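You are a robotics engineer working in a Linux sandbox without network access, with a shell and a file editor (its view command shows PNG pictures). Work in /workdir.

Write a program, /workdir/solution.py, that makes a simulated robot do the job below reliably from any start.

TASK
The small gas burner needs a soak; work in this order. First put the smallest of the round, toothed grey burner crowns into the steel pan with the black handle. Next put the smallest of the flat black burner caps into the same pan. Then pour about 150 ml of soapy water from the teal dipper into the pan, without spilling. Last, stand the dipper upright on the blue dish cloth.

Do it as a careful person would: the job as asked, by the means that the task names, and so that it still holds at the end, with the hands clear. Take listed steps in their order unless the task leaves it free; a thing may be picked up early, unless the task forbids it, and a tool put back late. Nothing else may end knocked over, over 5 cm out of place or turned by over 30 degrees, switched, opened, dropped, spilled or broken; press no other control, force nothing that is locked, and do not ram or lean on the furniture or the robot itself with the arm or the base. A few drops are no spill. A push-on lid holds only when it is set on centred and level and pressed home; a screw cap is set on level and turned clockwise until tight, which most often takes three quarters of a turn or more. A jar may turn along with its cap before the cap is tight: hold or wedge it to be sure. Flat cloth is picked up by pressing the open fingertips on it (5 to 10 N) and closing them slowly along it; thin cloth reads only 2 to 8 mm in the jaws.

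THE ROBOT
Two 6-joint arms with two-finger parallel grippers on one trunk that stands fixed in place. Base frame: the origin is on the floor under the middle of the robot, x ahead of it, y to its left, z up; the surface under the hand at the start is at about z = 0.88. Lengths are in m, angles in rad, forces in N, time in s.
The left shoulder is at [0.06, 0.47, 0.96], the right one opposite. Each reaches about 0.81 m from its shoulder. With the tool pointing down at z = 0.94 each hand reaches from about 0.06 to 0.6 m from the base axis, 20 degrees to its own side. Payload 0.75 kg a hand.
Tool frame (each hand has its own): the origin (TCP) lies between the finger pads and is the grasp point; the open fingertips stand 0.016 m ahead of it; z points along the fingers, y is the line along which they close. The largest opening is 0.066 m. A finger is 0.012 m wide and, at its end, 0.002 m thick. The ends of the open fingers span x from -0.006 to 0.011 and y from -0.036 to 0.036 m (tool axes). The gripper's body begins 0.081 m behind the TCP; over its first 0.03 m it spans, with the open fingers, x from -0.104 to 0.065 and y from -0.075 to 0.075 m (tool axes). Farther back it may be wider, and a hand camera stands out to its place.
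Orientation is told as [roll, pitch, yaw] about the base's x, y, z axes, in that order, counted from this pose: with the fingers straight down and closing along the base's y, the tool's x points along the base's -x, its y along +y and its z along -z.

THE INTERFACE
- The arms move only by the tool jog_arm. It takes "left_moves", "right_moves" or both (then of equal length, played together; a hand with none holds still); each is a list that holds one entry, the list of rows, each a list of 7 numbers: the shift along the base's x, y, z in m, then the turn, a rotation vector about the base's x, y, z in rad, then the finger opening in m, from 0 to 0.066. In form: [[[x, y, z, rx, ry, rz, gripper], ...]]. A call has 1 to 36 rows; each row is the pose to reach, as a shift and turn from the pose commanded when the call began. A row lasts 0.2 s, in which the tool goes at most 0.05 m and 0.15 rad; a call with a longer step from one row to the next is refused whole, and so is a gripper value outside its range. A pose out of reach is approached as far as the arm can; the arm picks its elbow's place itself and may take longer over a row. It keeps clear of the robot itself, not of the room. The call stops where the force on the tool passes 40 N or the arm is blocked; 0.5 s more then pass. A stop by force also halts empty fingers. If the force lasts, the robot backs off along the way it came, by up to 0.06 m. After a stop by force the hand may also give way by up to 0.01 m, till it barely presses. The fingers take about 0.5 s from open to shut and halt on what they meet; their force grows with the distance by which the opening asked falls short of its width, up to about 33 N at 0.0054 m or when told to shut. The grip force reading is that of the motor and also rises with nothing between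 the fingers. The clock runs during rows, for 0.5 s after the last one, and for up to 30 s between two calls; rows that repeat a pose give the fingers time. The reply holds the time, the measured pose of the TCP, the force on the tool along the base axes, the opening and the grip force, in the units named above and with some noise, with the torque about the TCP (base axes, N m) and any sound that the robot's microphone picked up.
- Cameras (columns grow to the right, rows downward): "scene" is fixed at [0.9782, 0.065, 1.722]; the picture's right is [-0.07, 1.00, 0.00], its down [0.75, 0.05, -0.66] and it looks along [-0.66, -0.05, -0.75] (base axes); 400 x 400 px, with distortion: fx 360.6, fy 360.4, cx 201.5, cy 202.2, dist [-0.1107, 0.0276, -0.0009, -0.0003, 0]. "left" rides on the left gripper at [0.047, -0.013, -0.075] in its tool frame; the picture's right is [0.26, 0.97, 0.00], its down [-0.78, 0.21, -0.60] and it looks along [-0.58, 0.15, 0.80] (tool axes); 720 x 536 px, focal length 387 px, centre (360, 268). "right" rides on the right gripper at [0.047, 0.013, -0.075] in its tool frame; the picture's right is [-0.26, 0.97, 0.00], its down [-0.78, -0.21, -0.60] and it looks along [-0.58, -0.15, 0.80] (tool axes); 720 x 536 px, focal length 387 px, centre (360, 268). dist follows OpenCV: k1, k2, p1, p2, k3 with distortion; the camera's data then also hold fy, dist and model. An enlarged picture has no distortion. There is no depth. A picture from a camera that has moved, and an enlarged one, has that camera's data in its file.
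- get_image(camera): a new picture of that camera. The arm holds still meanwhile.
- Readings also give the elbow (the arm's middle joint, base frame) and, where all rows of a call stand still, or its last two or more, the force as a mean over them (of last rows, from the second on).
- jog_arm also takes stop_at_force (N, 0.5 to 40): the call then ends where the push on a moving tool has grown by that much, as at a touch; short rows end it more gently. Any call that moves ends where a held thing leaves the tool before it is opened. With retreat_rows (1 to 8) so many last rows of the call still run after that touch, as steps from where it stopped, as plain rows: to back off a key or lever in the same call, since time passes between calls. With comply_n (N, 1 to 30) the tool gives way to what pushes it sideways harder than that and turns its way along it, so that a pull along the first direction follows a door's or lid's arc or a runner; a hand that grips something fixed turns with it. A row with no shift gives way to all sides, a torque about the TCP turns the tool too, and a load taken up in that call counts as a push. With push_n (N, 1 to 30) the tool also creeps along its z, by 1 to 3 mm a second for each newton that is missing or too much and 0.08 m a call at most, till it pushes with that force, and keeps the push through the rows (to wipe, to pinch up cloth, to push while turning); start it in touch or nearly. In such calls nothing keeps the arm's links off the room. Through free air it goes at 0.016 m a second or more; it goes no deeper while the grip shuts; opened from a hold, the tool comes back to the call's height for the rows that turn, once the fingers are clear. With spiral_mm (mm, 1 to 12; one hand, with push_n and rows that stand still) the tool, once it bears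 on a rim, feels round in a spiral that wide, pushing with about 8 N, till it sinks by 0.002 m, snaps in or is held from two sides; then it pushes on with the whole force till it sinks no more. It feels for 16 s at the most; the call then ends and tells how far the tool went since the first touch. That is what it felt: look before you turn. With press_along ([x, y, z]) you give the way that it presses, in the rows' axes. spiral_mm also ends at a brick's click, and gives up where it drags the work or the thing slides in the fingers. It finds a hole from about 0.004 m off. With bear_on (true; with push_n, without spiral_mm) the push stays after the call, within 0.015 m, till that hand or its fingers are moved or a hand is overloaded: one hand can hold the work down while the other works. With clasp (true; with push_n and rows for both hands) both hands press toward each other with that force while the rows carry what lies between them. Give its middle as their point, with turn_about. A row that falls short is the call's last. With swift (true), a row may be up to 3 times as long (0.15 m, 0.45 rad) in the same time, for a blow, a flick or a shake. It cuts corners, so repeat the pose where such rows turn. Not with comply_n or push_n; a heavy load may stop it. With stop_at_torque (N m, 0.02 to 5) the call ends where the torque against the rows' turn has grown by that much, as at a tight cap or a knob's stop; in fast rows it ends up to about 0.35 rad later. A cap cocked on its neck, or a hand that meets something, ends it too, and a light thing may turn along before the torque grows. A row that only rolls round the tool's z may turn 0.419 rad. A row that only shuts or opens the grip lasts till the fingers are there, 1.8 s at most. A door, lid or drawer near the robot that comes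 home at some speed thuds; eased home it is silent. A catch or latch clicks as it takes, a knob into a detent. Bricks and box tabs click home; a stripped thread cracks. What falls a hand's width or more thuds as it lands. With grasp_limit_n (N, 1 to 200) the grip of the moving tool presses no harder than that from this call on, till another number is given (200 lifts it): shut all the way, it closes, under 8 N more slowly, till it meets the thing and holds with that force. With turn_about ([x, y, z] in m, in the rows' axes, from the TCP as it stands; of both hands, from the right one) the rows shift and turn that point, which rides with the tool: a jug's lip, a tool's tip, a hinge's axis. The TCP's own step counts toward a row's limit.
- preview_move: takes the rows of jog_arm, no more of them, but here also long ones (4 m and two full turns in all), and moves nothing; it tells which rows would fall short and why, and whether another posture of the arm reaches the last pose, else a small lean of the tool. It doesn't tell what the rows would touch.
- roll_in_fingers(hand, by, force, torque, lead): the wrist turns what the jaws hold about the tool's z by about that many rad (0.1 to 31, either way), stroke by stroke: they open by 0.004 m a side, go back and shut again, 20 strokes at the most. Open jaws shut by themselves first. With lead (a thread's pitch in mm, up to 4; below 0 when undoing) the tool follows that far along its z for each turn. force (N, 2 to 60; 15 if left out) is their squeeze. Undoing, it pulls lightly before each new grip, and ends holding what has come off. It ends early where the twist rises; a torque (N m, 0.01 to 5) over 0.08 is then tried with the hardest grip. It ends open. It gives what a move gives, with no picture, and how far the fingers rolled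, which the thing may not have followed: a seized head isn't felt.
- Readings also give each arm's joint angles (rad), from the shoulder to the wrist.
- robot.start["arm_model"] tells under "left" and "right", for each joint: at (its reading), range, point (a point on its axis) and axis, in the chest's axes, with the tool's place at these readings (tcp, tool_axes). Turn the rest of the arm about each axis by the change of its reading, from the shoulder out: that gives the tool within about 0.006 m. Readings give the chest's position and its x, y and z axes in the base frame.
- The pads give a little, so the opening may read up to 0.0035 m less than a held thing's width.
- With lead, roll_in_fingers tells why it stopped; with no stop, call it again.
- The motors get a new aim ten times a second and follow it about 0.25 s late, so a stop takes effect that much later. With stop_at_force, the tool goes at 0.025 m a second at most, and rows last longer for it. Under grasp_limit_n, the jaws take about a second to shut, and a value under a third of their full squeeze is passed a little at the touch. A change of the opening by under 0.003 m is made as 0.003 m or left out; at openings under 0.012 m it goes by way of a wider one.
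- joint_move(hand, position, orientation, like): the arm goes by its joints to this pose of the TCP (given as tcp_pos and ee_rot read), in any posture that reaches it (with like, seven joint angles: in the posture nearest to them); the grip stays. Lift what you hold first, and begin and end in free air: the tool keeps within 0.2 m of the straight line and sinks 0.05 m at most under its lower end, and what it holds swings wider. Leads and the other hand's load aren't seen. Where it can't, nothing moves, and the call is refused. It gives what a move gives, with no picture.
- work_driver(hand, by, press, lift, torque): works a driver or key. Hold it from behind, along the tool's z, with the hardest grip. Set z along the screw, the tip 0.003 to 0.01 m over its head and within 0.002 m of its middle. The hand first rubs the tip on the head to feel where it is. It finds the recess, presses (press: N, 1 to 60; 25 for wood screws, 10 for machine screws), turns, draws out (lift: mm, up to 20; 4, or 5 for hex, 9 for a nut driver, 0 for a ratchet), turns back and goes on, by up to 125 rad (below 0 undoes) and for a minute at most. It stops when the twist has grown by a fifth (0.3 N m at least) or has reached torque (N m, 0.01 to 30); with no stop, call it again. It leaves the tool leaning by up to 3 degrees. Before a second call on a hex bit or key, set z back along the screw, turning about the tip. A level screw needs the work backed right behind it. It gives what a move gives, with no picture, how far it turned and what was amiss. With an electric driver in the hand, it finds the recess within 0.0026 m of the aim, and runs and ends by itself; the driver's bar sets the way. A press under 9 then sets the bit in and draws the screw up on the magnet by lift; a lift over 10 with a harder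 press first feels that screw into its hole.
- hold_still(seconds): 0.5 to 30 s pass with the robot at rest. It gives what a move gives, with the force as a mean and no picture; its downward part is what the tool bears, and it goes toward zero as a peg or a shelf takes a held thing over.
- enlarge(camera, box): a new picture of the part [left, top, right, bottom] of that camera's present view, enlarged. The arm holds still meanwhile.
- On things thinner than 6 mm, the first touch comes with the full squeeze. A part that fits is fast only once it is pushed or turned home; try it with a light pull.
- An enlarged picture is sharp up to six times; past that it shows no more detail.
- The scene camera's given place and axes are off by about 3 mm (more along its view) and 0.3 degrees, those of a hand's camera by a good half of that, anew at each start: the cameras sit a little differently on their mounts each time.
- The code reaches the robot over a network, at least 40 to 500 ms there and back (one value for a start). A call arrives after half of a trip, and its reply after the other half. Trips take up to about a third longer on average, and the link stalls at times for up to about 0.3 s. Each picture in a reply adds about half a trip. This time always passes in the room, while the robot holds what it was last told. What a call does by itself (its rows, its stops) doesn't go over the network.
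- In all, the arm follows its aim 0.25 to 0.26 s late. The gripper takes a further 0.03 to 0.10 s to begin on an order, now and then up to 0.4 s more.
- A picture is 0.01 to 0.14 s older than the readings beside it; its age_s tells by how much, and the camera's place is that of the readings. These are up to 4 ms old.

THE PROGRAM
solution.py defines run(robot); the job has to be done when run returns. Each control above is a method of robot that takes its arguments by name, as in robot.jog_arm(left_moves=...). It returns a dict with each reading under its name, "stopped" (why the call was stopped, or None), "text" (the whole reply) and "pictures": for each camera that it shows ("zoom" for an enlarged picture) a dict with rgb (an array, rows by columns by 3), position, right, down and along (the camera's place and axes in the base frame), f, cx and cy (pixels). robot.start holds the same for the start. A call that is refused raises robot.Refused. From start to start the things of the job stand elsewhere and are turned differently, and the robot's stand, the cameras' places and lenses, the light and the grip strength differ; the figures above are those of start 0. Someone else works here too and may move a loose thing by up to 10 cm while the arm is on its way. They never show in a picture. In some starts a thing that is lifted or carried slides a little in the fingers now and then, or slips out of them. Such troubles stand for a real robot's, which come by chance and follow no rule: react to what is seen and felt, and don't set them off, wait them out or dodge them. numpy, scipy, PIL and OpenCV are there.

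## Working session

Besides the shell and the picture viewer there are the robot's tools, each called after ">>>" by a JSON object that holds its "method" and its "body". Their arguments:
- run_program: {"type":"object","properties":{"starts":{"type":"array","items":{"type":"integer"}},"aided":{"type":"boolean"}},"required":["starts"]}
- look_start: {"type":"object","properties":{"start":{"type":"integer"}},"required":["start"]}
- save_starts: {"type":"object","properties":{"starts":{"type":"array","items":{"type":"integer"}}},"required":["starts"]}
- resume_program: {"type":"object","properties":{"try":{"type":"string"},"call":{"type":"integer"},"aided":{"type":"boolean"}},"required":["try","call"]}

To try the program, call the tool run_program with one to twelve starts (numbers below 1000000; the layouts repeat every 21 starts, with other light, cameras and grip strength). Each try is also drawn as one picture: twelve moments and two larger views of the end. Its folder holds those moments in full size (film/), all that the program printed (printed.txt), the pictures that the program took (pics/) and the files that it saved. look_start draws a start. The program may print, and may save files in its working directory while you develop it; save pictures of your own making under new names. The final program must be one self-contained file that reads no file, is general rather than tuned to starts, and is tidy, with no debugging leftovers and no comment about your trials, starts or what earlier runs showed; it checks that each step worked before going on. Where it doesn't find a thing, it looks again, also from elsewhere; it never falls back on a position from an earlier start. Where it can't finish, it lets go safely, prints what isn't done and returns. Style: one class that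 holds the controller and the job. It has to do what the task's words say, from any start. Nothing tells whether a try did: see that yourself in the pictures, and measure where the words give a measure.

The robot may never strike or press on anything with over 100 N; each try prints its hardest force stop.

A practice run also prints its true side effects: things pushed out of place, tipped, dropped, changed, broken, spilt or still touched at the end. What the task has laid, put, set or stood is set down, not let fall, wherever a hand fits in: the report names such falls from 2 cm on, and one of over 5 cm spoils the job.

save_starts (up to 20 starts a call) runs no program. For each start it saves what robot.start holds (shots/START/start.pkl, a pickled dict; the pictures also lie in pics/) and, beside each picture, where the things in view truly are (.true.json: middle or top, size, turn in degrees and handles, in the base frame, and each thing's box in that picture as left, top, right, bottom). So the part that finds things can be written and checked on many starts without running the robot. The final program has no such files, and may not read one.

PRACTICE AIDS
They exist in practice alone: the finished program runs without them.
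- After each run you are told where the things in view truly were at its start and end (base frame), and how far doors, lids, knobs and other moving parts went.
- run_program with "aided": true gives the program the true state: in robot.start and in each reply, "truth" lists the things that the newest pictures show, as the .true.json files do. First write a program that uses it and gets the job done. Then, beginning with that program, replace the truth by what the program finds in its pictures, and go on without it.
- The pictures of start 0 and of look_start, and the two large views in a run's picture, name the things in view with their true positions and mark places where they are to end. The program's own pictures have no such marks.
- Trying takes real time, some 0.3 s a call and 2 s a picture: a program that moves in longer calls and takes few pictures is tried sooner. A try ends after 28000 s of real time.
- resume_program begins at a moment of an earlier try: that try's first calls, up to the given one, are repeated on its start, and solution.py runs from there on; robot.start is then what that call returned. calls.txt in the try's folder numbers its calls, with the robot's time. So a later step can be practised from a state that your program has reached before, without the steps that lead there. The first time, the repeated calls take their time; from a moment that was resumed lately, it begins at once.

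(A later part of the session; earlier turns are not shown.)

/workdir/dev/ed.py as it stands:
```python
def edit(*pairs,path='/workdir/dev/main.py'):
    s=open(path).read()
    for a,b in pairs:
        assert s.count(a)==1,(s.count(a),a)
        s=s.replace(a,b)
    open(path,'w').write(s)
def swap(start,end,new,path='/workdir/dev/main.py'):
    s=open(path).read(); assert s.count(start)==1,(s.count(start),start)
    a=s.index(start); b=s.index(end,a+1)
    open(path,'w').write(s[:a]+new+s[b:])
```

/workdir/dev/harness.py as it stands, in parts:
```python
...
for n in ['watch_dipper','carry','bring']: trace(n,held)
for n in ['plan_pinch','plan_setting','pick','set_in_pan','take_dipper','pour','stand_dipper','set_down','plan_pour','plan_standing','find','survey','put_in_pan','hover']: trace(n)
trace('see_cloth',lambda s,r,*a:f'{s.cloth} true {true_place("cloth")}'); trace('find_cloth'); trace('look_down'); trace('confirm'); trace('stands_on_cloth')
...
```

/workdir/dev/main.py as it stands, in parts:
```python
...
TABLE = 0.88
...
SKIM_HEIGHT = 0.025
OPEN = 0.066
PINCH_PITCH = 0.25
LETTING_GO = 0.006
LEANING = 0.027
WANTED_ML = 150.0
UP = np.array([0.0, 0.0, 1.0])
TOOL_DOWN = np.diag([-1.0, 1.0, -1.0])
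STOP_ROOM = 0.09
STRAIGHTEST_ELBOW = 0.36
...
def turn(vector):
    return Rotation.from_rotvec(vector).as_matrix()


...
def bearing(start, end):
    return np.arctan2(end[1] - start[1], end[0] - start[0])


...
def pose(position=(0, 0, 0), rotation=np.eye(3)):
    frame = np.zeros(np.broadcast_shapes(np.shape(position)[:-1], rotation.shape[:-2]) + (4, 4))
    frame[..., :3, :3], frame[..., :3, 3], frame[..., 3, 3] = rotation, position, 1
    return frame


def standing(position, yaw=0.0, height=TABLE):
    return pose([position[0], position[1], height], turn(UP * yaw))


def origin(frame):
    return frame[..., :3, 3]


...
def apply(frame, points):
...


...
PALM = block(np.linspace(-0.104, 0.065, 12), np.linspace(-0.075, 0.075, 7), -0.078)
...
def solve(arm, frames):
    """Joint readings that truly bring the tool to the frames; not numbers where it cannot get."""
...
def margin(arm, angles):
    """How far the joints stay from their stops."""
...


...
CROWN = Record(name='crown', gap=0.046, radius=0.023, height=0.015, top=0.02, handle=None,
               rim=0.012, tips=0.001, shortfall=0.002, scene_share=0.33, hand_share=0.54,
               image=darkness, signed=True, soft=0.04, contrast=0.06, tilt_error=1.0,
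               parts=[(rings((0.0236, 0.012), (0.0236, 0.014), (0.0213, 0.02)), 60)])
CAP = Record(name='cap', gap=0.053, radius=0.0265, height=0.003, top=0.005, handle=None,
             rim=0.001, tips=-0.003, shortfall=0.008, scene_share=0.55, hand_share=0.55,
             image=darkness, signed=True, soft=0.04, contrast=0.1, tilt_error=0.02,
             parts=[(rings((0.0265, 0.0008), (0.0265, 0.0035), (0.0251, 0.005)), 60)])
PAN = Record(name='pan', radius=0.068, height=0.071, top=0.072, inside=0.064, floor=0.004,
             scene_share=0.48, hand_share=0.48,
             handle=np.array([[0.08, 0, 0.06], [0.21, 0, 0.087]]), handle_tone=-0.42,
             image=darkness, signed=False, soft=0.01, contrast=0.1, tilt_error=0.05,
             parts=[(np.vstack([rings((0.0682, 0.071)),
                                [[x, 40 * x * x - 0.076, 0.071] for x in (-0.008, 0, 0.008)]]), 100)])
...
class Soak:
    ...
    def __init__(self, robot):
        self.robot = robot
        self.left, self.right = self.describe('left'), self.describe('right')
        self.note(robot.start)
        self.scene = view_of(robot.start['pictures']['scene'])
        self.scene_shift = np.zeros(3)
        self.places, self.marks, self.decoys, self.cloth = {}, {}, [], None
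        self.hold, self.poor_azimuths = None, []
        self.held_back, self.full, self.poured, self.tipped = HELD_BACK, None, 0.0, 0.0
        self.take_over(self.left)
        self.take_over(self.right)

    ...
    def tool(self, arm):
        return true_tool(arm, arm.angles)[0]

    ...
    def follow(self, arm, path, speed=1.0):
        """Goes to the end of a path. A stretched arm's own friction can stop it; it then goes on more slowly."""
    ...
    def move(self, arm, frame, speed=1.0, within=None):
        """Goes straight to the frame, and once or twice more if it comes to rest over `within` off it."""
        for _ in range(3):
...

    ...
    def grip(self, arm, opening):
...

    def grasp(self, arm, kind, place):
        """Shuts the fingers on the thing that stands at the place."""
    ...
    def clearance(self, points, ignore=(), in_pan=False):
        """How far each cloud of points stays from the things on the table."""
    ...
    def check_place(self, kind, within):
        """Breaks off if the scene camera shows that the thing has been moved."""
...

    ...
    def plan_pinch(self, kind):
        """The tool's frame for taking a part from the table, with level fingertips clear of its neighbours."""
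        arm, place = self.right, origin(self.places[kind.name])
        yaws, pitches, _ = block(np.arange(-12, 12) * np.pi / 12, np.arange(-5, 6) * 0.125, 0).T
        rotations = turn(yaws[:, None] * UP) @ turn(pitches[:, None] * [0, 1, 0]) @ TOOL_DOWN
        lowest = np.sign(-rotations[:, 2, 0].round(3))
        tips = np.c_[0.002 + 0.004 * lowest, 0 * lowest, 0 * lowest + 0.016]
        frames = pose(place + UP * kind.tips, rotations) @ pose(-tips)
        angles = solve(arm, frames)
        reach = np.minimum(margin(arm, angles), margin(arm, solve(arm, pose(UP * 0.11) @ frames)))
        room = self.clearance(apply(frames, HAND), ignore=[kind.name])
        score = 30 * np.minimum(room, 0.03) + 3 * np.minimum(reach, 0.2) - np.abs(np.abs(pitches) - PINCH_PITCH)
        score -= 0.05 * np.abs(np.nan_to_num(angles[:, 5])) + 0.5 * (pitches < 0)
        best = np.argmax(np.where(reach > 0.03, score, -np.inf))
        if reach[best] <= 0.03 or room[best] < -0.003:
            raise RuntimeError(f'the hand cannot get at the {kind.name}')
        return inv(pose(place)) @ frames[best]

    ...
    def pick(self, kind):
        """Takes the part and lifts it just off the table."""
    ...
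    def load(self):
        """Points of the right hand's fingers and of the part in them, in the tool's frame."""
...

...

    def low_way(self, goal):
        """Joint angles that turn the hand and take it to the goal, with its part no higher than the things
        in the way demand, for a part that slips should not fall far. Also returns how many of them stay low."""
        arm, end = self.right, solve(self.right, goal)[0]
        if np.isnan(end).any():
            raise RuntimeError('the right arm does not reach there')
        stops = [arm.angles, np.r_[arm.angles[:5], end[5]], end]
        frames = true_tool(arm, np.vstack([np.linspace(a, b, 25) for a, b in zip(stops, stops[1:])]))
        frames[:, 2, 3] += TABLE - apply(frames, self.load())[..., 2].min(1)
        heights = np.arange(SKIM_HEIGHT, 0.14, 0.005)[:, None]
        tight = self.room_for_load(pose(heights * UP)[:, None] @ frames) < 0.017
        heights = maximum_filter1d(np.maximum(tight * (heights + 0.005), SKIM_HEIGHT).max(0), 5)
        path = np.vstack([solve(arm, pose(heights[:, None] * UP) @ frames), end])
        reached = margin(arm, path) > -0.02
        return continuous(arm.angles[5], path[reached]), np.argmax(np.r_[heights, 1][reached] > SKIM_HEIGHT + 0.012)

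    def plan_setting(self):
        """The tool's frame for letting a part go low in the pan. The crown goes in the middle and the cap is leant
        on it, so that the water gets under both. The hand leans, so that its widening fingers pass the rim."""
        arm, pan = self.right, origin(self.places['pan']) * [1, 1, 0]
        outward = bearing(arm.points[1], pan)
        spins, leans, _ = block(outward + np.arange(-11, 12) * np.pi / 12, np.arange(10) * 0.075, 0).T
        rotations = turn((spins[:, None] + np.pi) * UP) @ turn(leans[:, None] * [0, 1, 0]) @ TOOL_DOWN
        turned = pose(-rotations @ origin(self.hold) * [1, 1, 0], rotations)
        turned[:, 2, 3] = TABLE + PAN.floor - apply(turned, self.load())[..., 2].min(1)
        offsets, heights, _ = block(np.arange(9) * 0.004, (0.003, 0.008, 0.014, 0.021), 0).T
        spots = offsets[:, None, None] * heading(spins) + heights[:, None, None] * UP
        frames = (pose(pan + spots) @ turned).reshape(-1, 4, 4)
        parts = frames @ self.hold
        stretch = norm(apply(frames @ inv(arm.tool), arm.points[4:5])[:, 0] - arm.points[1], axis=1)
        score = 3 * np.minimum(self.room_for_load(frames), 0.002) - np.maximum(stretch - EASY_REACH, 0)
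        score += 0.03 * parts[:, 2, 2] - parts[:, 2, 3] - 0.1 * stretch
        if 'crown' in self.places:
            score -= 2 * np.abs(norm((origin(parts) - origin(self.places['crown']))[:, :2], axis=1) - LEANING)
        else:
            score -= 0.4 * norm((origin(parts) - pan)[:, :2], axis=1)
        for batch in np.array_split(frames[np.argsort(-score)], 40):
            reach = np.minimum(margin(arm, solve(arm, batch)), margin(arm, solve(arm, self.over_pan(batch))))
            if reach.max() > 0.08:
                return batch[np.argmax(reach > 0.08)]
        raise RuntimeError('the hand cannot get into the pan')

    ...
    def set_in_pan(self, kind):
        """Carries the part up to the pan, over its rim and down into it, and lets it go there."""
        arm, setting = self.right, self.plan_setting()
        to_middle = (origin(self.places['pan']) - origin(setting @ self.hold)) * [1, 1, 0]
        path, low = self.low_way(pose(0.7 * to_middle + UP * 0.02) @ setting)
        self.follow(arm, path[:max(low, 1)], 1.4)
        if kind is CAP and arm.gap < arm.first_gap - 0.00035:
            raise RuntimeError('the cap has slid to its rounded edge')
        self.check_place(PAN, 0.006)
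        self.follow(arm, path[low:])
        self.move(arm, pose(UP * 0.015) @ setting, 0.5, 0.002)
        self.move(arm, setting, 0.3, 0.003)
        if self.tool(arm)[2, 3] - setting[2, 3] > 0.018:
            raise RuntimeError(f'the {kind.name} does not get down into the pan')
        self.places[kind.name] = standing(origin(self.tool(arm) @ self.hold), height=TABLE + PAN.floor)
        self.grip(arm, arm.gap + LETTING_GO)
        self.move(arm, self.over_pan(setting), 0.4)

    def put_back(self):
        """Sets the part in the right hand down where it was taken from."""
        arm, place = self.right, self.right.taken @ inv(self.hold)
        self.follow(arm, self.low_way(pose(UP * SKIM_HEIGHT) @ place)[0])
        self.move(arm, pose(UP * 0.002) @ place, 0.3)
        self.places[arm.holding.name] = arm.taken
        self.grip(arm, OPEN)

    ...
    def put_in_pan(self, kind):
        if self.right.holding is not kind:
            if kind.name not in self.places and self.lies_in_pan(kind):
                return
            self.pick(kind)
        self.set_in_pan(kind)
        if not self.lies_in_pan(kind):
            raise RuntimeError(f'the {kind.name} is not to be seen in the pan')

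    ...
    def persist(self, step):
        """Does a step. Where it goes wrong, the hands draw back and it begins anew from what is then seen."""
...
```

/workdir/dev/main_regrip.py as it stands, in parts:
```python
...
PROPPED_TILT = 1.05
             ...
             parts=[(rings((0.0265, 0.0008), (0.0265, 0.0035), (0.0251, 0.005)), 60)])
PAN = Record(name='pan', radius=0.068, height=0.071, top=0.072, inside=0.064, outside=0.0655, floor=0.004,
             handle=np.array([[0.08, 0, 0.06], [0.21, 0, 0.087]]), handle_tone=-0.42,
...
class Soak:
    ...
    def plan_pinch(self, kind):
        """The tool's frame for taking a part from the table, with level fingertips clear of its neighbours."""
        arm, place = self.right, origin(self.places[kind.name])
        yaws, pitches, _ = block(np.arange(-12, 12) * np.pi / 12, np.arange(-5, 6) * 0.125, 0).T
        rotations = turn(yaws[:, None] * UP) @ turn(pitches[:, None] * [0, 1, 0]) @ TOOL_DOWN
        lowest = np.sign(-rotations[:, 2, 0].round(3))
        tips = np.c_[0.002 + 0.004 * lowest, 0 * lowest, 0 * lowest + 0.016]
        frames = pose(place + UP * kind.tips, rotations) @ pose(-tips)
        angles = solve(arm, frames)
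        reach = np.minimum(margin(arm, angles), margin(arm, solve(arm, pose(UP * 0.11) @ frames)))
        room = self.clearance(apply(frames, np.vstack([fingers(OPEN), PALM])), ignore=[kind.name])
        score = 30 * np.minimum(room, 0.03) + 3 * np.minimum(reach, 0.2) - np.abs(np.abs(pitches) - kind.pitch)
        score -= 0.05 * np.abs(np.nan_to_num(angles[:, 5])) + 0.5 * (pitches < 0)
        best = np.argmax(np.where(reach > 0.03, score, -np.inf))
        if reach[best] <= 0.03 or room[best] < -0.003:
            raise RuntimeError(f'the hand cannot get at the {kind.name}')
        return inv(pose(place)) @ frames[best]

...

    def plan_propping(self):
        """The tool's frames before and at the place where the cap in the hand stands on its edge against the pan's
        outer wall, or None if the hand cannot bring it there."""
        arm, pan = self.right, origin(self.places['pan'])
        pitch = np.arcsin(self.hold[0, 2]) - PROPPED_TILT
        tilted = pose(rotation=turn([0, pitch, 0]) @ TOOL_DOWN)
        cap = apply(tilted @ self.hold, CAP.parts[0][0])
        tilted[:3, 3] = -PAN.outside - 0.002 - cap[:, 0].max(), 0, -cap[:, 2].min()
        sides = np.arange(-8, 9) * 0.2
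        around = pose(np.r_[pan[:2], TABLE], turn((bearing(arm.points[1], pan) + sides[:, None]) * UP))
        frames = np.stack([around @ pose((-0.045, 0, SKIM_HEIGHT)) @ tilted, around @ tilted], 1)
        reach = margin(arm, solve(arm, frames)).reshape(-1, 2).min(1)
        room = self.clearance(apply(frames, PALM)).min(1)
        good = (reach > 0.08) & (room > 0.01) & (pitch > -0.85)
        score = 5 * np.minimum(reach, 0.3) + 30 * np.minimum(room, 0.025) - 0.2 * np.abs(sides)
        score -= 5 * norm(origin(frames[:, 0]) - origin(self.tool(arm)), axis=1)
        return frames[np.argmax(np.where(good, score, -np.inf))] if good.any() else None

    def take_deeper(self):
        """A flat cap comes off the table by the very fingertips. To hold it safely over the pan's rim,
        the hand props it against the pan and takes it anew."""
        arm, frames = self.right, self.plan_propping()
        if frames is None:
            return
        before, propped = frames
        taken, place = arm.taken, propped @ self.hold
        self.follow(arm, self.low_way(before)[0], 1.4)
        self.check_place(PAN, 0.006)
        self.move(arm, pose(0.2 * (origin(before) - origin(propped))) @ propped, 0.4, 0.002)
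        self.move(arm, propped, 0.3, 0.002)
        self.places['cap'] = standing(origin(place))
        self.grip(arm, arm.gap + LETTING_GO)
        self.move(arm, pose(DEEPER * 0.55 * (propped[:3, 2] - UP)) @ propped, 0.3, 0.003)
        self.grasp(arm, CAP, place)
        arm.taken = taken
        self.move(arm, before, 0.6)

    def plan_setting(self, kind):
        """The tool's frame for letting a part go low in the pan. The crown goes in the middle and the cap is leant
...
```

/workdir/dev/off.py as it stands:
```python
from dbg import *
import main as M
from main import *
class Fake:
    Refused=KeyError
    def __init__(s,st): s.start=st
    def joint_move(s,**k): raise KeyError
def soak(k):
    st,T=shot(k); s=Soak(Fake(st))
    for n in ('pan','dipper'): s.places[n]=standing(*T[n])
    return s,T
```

```bash
cd /workdir/dev; cat > fix31.py <<'E'
from ed import *
edit(("PINCH_PITCH = 0.25\n", ""),
     ("LEANING = 0.027\n", "LEANING = 0.027\nPROPPED_TILT = 1.22\n# Where the cap's middle is to lie between the pads, in the tool's frame.\nDEEP_HOLD = np.array([0.001, 0, 0.003])\n"),
     ("rim=0.012, tips=0.001, shortfall", "rim=0.012, pitch=0.25, tips=0.001, shortfall"),
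     ("rim=0.001, tips=-0.003, shortfall", "rim=0.001, pitch=0.5, tips=-0.003, shortfall"),
     ("np.abs(np.abs(pitches) - PINCH_PITCH)", "np.abs(np.abs(pitches) - kind.pitch)"),
     ("inside=0.064, floor=0.004,", "inside=0.064, outside=0.0655, floor=0.004,"),
     ("self.hold, self.poor_azimuths = None, []", "self.hold, self.toppled, self.poor_azimuths = None, 0, []"),
     ("""    def plan_setting(self):""", '''    def plan_propping(self):
        """The tool's frames before and at the place where the cap in the hand stands on its edge against the pan's
        outer wall, or None if the hand cannot bring it there."""
        arm, pan, pitch = self.right, origin(self.places['pan']), np.arcsin(self.hold[0, 2])
        tilted = pose(rotation=turn([0, max(pitch - PROPPED_TILT, -0.8), 0]) @ TOOL_DOWN)
        cap = apply(tilted @ self.hold, CAP.parts[0][0])
        tilted[:3, 3] = -PAN.outside - cap[:, 0].max(), 0, -cap[:, 2].min()
        sides = np.arange(-8, 9) * 0.2
        around = pose(np.r_[pan[:2], TABLE], turn((bearing(arm.points[1], pan) + sides[:, None]) * UP))
        frames = np.stack([around @ pose((-0.04, 0, 0.015)) @ tilted, around @ tilted], 1)
        reach = margin(arm, solve(arm, frames)).reshape(-1, 2).min(1)
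        room = self.clearance(apply(frames, PALM)).min(1)
        good = (reach > 0.08) & (room > 0.01) & (pitch > 0.3)
        score = 5 * np.minimum(reach, 0.3) + 30 * np.minimum(room, 0.025) - 0.2 * np.abs(sides)
        score -= 5 * norm(origin(frames[:, 0]) - origin(self.tool(arm)), axis=1)
        return frames[np.argmax(np.where(good, score, -np.inf))] if good.any() else None

    def take_deeper(self):
        """The flat cap comes off the table by the very fingertips. To hold it safely over the pan's rim,
        the hand props it against the pan and takes it anew, unless it will not stay standing there."""
        arm, taken, frames = self.right, self.right.taken, self.plan_propping()
        if frames is None or self.toppled > 1:
            return
        before, propped = frames
        self.follow(arm, self.low_way(before, 0.015)[0], 1.2)
        self.check_place(PAN, 0.006)
        self.move(arm, pose(0.2 * (origin(before) - origin(propped))) @ propped, 0.4, 0.002)
        self.move(arm, propped, 0.3, 0.0015)
        place = propped @ self.hold
        self.places['cap'] = standing(origin(place))
        self.toppled += 1
        self.grip(arm, arm.gap + LETTING_GO)
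        self.move(arm, propped @ pose(origin(self.hold @ pose(UP * CAP.height)) - DEEP_HOLD), 0.3, 0.002)
        self.grasp(arm, CAP, place)
        arm.taken, self.toppled = taken, 0
        self.move(arm, before, 0.6)

    def plan_setting(self):'''),
     ("def low_way(self, goal):", "def low_way(self, goal, skim=SKIM_HEIGHT):"),
     ("np.arange(SKIM_HEIGHT, 0.14, 0.005)", "np.arange(skim, 0.14, 0.005)"),
     ("(heights + 0.005), SKIM_HEIGHT).max(0), 5)", "(heights + 0.005), skim).max(0), 5)"),
     ("[reached] > SKIM_HEIGHT + 0.012)", "[reached] > skim + 0.012)"),
     ("""        if kind is CAP and arm.gap < arm.first_gap - 0.00035:
            raise RuntimeError('the cap has slid to its rounded edge')
""", ""),
     ("""        arm, place = self.right, self.right.taken @ inv(self.hold)
""", """        arm, place = self.right, self.right.taken @ inv(self.hold)
        place[2, 3] += TABLE - apply(place, self.load())[:, 2].min()
"""),
     ("""            self.pick(kind)
        self.set_in_pan(kind)""", """            self.pick(kind)
            if kind is CAP:
                self.take_deeper()
        self.set_in_pan(kind)"""))
E
python fix31.py; awk 'length>120' main.py
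sed -i "s/'plan_pinch','plan_setting'/'plan_pinch','plan_propping','take_deeper','plan_setting'/" harness.py
cat > exp10.py <<'E'

def experiment(s):
    s.find_cloth=lambda:None
    for step in (s.survey,lambda:s.put_in_pan(CROWN),lambda:s.put_in_pan(CAP)): s.persist(step)
E
cat > capt.py <<'E'
from off import *
import sys
for d in sorted(sum([glob.glob(f'/workdir/runs/{p}*') for p in sys.argv[1:]],[])):
    L=pickle.load(open(d+'/log.pkl','rb')); J={j[0]:j for j in pickle.load(open(d+'/jogs.pkl','rb'))}; row=[]; on=False
    for n,(name,k,o) in enumerate(L):
        T={t['name']:t for t in o.get('truth',[])}
        if name!='jog_arm' or 'right_moves' not in k: continue
        g=o['right_finger_gap']; t=T.get('small burner cap')
        held=.0485<g<.054 and k['right_moves'][0][-1][6]==0
        if held or on:
            row.append(f"{n}:{g*1e3:.1f}"+(f"/{t.get('tilt',0):.0f}/{(t['centre'][2]-.88)*1e3:.0f}" if t else ''))
        on=held or on and .055<g<.06
    print(d.split('/')[-1],' '.join(row))
E
cat main.py harness.py exp10.py > ../solution.py
```

```text
(no output)
```

>>> {"method": "run_program", "body": {"starts": [58,62,247,243,237,228], "aided": true}}

```text
start 58: the program ran to its end; ended at 249 s after 101 calls; force stops 0; side effects: none; picture: runs/054_start58/film.png
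truly, at the start (base frame, m): small burner crown middle [0.453, -0.209, 0.89], turned -130.0 degrees; milk pan middle [0.362, 0.016, 0.929], turned 170.0 degrees; small burner cap middle [0.369, -0.238, 0.882], turned -103.0 degrees; water dipper middle [0.352, 0.355, 0.925], turned 74.0 degrees; dish cloth middle [0.628, 0.163, 0.881], its own corners [[0.521, 0.259, 0.881], [0.529, 0.063, 0.881], [0.728, 0.07, 0.881], [0.72, 0.267, 0.881]], 100% lying open
truly, at the end (base frame, m): small burner crown middle [0.433, 0.001, 0.897], turned 84.0 degrees; milk pan middle [0.359, 0.016, 0.929], turned 170.0 degrees; small burner cap middle [0.426, 0.034, 0.896], turned 96.0 degrees; water dipper middle [0.352, 0.355, 0.925], turned 74.0 degrees; dish cloth middle [0.628, 0.163, 0.881], its own corners [[0.521, 0.259, 0.881], [0.529, 0.063, 0.881], [0.728, 0.07, 0.881], [0.72, 0.267, 0.881]], 100% lying open; wok burner crown middle [0.672, -0.203, 0.891], turned -90.0 degrees; soap bar middle [0.659, -0.307, 0.893], turned -36.0 degrees; top drawer middle [0.467, 0.425, 0.756], slid to 0.0 (shut 0.0, open 0.475); scouring sponge middle [0.774, -0.174, 0.89]
truly, parts that move: top drawer slides from 0 (shut) to 475 (open) mm: 0 at the start, 0 to 0 on the way, 0 at the end

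start 62: the program ran to its end; ended at 234 s after 93 calls; force stops 0; side effects: none; picture: runs/054_start62/film.png
truly, at the start (base frame, m): small burner crown middle [0.426, -0.32, 0.89], turned 123.0 degrees; milk pan middle [0.482, -0.081, 0.929], turned 3.0 degrees; small burner cap middle [0.403, -0.22, 0.882], turned -134.0 degrees; water dipper middle [0.427, 0.167, 0.925], turned -93.0 degrees; dish cloth middle [0.628, 0.113, 0.881], its own corners [[0.521, 0.21, 0.881], [0.529, 0.013, 0.881], [0.728, 0.02, 0.881], [0.72, 0.217, 0.881]], 100% lying open; washing up bowl middle [0.685, 0.505, 0.955], turned 0.0 degrees
truly, at the end (base frame, m): small burner crown middle [0.401, -0.081, 0.897], turned -8.0 degrees; milk pan middle [0.477, -0.078, 0.929], turned 2.0 degrees; small burner cap middle [0.408, -0.053, 0.898], turned 159.0 degrees; water dipper middle [0.427, 0.167, 0.925], turned -93.0 degrees; dish cloth middle [0.628, 0.113, 0.881], its own corners [[0.521, 0.21, 0.881], [0.529, 0.013, 0.881], [0.728, 0.02, 0.881], [0.72, 0.217, 0.881]], 100% lying open; wok burner crown middle [0.672, -0.253, 0.891], turned -90.0 degrees; soap bar middle [0.659, -0.357, 0.893], turned -36.0 degrees

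start 247: the program ran to its end; ended at 336 s after 148 calls; force stops 0; side effects: none; picture: runs/054_start247/film.png
truly, at the start (base frame, m): small burner crown middle [0.453, -0.209, 0.89], turned -130.0 degrees; milk pan middle [0.362, 0.016, 0.929], turned 170.0 degrees; small burner cap middle [0.369, -0.238, 0.882], turned -103.0 degrees; water dipper middle [0.352, 0.355, 0.925], turned 74.0 degrees; dish cloth middle [0.628, 0.163, 0.881], its own corners [[0.521, 0.259, 0.881], [0.529, 0.063, 0.881], [0.728, 0.07, 0.881], [0.72, 0.267, 0.881]], 100% lying open
truly, at the end (base frame, m): small burner crown middle [0.437, 0.007, 0.897], turned 121.0 degrees; milk pan middle [0.361, 0.017, 0.929], turned 172.0 degrees; small burner cap middle [0.449, 0.035, 0.897], turned 95.0 degrees; water dipper middle [0.352, 0.355, 0.925], turned 74.0 degrees; dish cloth middle [0.628, 0.163, 0.881], its own corners [[0.521, 0.259, 0.881], [0.529, 0.063, 0.881], [0.728, 0.07, 0.881], [0.72, 0.267, 0.881]], 100% lying open; wok burner crown middle [0.672, -0.203, 0.891], turned -90.0 degrees; soap bar middle [0.659, -0.307, 0.893], turned -36.0 degrees; top drawer middle [0.467, 0.425, 0.756], slid to 0.0 (shut 0.0, open 0.475); scouring sponge middle [0.774, -0.174, 0.89]
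truly, parts that move: top drawer slides from 0 (shut) to 475 (open) mm: 0 at the start, 0 to 0 on the way, 0 at the end
Trying again: the cap slipped out of the hand.
Trying again: the cap is not where it was.

start 243: the program ran to its end; ended at 230 s after 111 calls; force stops 0; side effects: none; picture: runs/054_start243/film.png
truly, at the start (base frame, m): small burner crown middle [0.303, -0.32, 0.89], turned -33.0 degrees; milk pan middle [0.354, -0.121, 0.929], turned -151.0 degrees; small burner cap middle [0.492, -0.328, 0.882], turned 0.0 degrees; water dipper middle [0.383, 0.194, 0.925], turned 110.0 degrees; dish cloth middle [0.628, 0.063, 0.881], its own corners [[0.521, 0.159, 0.881], [0.529, -0.037, 0.881], [0.728, -0.03, 0.881], [0.72, 0.167, 0.881]], 100% lying open; washing up bowl middle [0.685, 0.455, 0.955], turned 0.0 degrees
truly, at the end (base frame, m): small burner crown middle [0.412, -0.088, 0.897], turned -164.0 degrees; milk pan middle [0.349, -0.125, 0.929], turned -146.0 degrees; small burner cap middle [0.409, -0.051, 0.896], turned -37.0 degrees; water dipper middle [0.383, 0.194, 0.925], turned 110.0 degrees; dish cloth middle [0.628, 0.063, 0.881], its own corners [[0.521, 0.159, 0.881], [0.529, -0.037, 0.881], [0.728, -0.03, 0.881], [0.72, 0.167, 0.881]], 100% lying open; wok burner crown middle [0.672, -0.303, 0.891], turned -90.0 degrees; soap bar middle [0.659, -0.407, 0.893], turned -36.0 degrees
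truly, parts that move: cleaning cupboard door turns from 0 (shut) to 108 (open) degrees: 0 at the start, 0 to 0 on the way, 0 at the end; top drawer slides from 0 (shut) to 475 (open) mm: 0 at the start, 0 to 0 on the way, 0 at the end
Trying again: the crown is not where it was.

start 237: the program ran to its end; ended at 219 s after 96 calls; force stops 0; side effects: none; picture: runs/054_start237/film.png
truly, at the start (base frame, m): small burner crown middle [0.343, -0.082, 0.89], turned -143.0 degrees; milk pan middle [0.515, 0.037, 0.929], turned 0.0 degrees; small burner cap middle [0.479, -0.231, 0.882], turned 126.0 degrees; water dipper middle [0.347, 0.298, 0.925], turned -11.0 degrees; dish cloth middle [0.628, 0.213, 0.881], its own corners [[0.521, 0.31, 0.881], [0.529, 0.113, 0.881], [0.728, 0.12, 0.881], [0.72, 0.317, 0.881]], 100% lying open; wok burner ring middle [0.615, -0.428, 0.883], turned -90.0 degrees
truly, at the end (base frame, m): small burner crown middle [0.441, 0.035, 0.897], turned -100.0 degrees; milk pan middle [0.513, 0.037, 0.929], turned 2.0 degrees; small burner cap middle [0.468, 0.057, 0.896], turned -119.0 degrees; water dipper middle [0.347, 0.298, 0.925], turned -11.0 degrees; dish cloth middle [0.628, 0.213, 0.881], its own corners [[0.521, 0.31, 0.881], [0.529, 0.113, 0.881], [0.728, 0.12, 0.881], [0.72, 0.317, 0.881]], 100% lying open; wok burner crown middle [0.672, -0.153, 0.891], turned -90.0 degrees; soap bar middle [0.659, -0.257, 0.893], turned -36.0 degrees; top drawer middle [0.467, 0.475, 0.756], slid to 0.0 (shut 0.0, open 0.475); scouring sponge middle [0.774, -0.124, 0.89]
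truly, parts that move: top drawer slides from 0 (shut) to 475 (open) mm: 0 at the start, 0 to 0 on the way, 0 at the end; cleaning cupboard door turns from 0 (shut) to 108 (open) degrees: 0 at the start, 0 to 0 on the way, 0 at the end

start 228: the program ran to its end; ended at 214 s after 105 calls; force stops 0; side effects: none; picture: runs/054_start228/film.png
truly, at the start (base frame, m): small burner crown middle [0.363, -0.237, 0.89], turned 178.0 degrees; milk pan middle [0.515, -0.014, 0.929], turned 0.0 degrees; small burner cap middle [0.439, -0.207, 0.882], turned 169.0 degrees; water dipper middle [0.335, 0.309, 0.925], turned 54.0 degrees; dish cloth middle [0.628, 0.163, 0.881], its own corners [[0.521, 0.259, 0.881], [0.529, 0.063, 0.881], [0.728, 0.07, 0.881], [0.72, 0.267, 0.881]], 100% lying open
truly, at the end (base frame, m): small burner crown middle [0.453, -0.023, 0.897], turned 57.0 degrees; milk pan middle [0.528, -0.02, 0.929], turned 7.0 degrees; small burner cap middle [0.483, -0.007, 0.897], turned 57.0 degrees; water dipper middle [0.335, 0.309, 0.925], turned 54.0 degrees; dish cloth middle [0.628, 0.163, 0.881], its own corners [[0.521, 0.259, 0.881], [0.529, 0.063, 0.881], [0.728, 0.07, 0.881], [0.72, 0.267, 0.881]], 100% lying open; wok burner crown middle [0.672, -0.203, 0.891], turned -90.0 degrees; soap bar middle [0.659, -0.307, 0.893], turned -36.0 degrees; scouring sponge middle [0.774, -0.174, 0.89]; top drawer middle [0.467, 0.425, 0.756], slid to 0.0 (shut 0.0, open 0.475)
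truly, parts that move: top drawer slides from 0 (shut) to 475 (open) mm: 0 at the start, 0 to 0 on the way, 0 at the end
```

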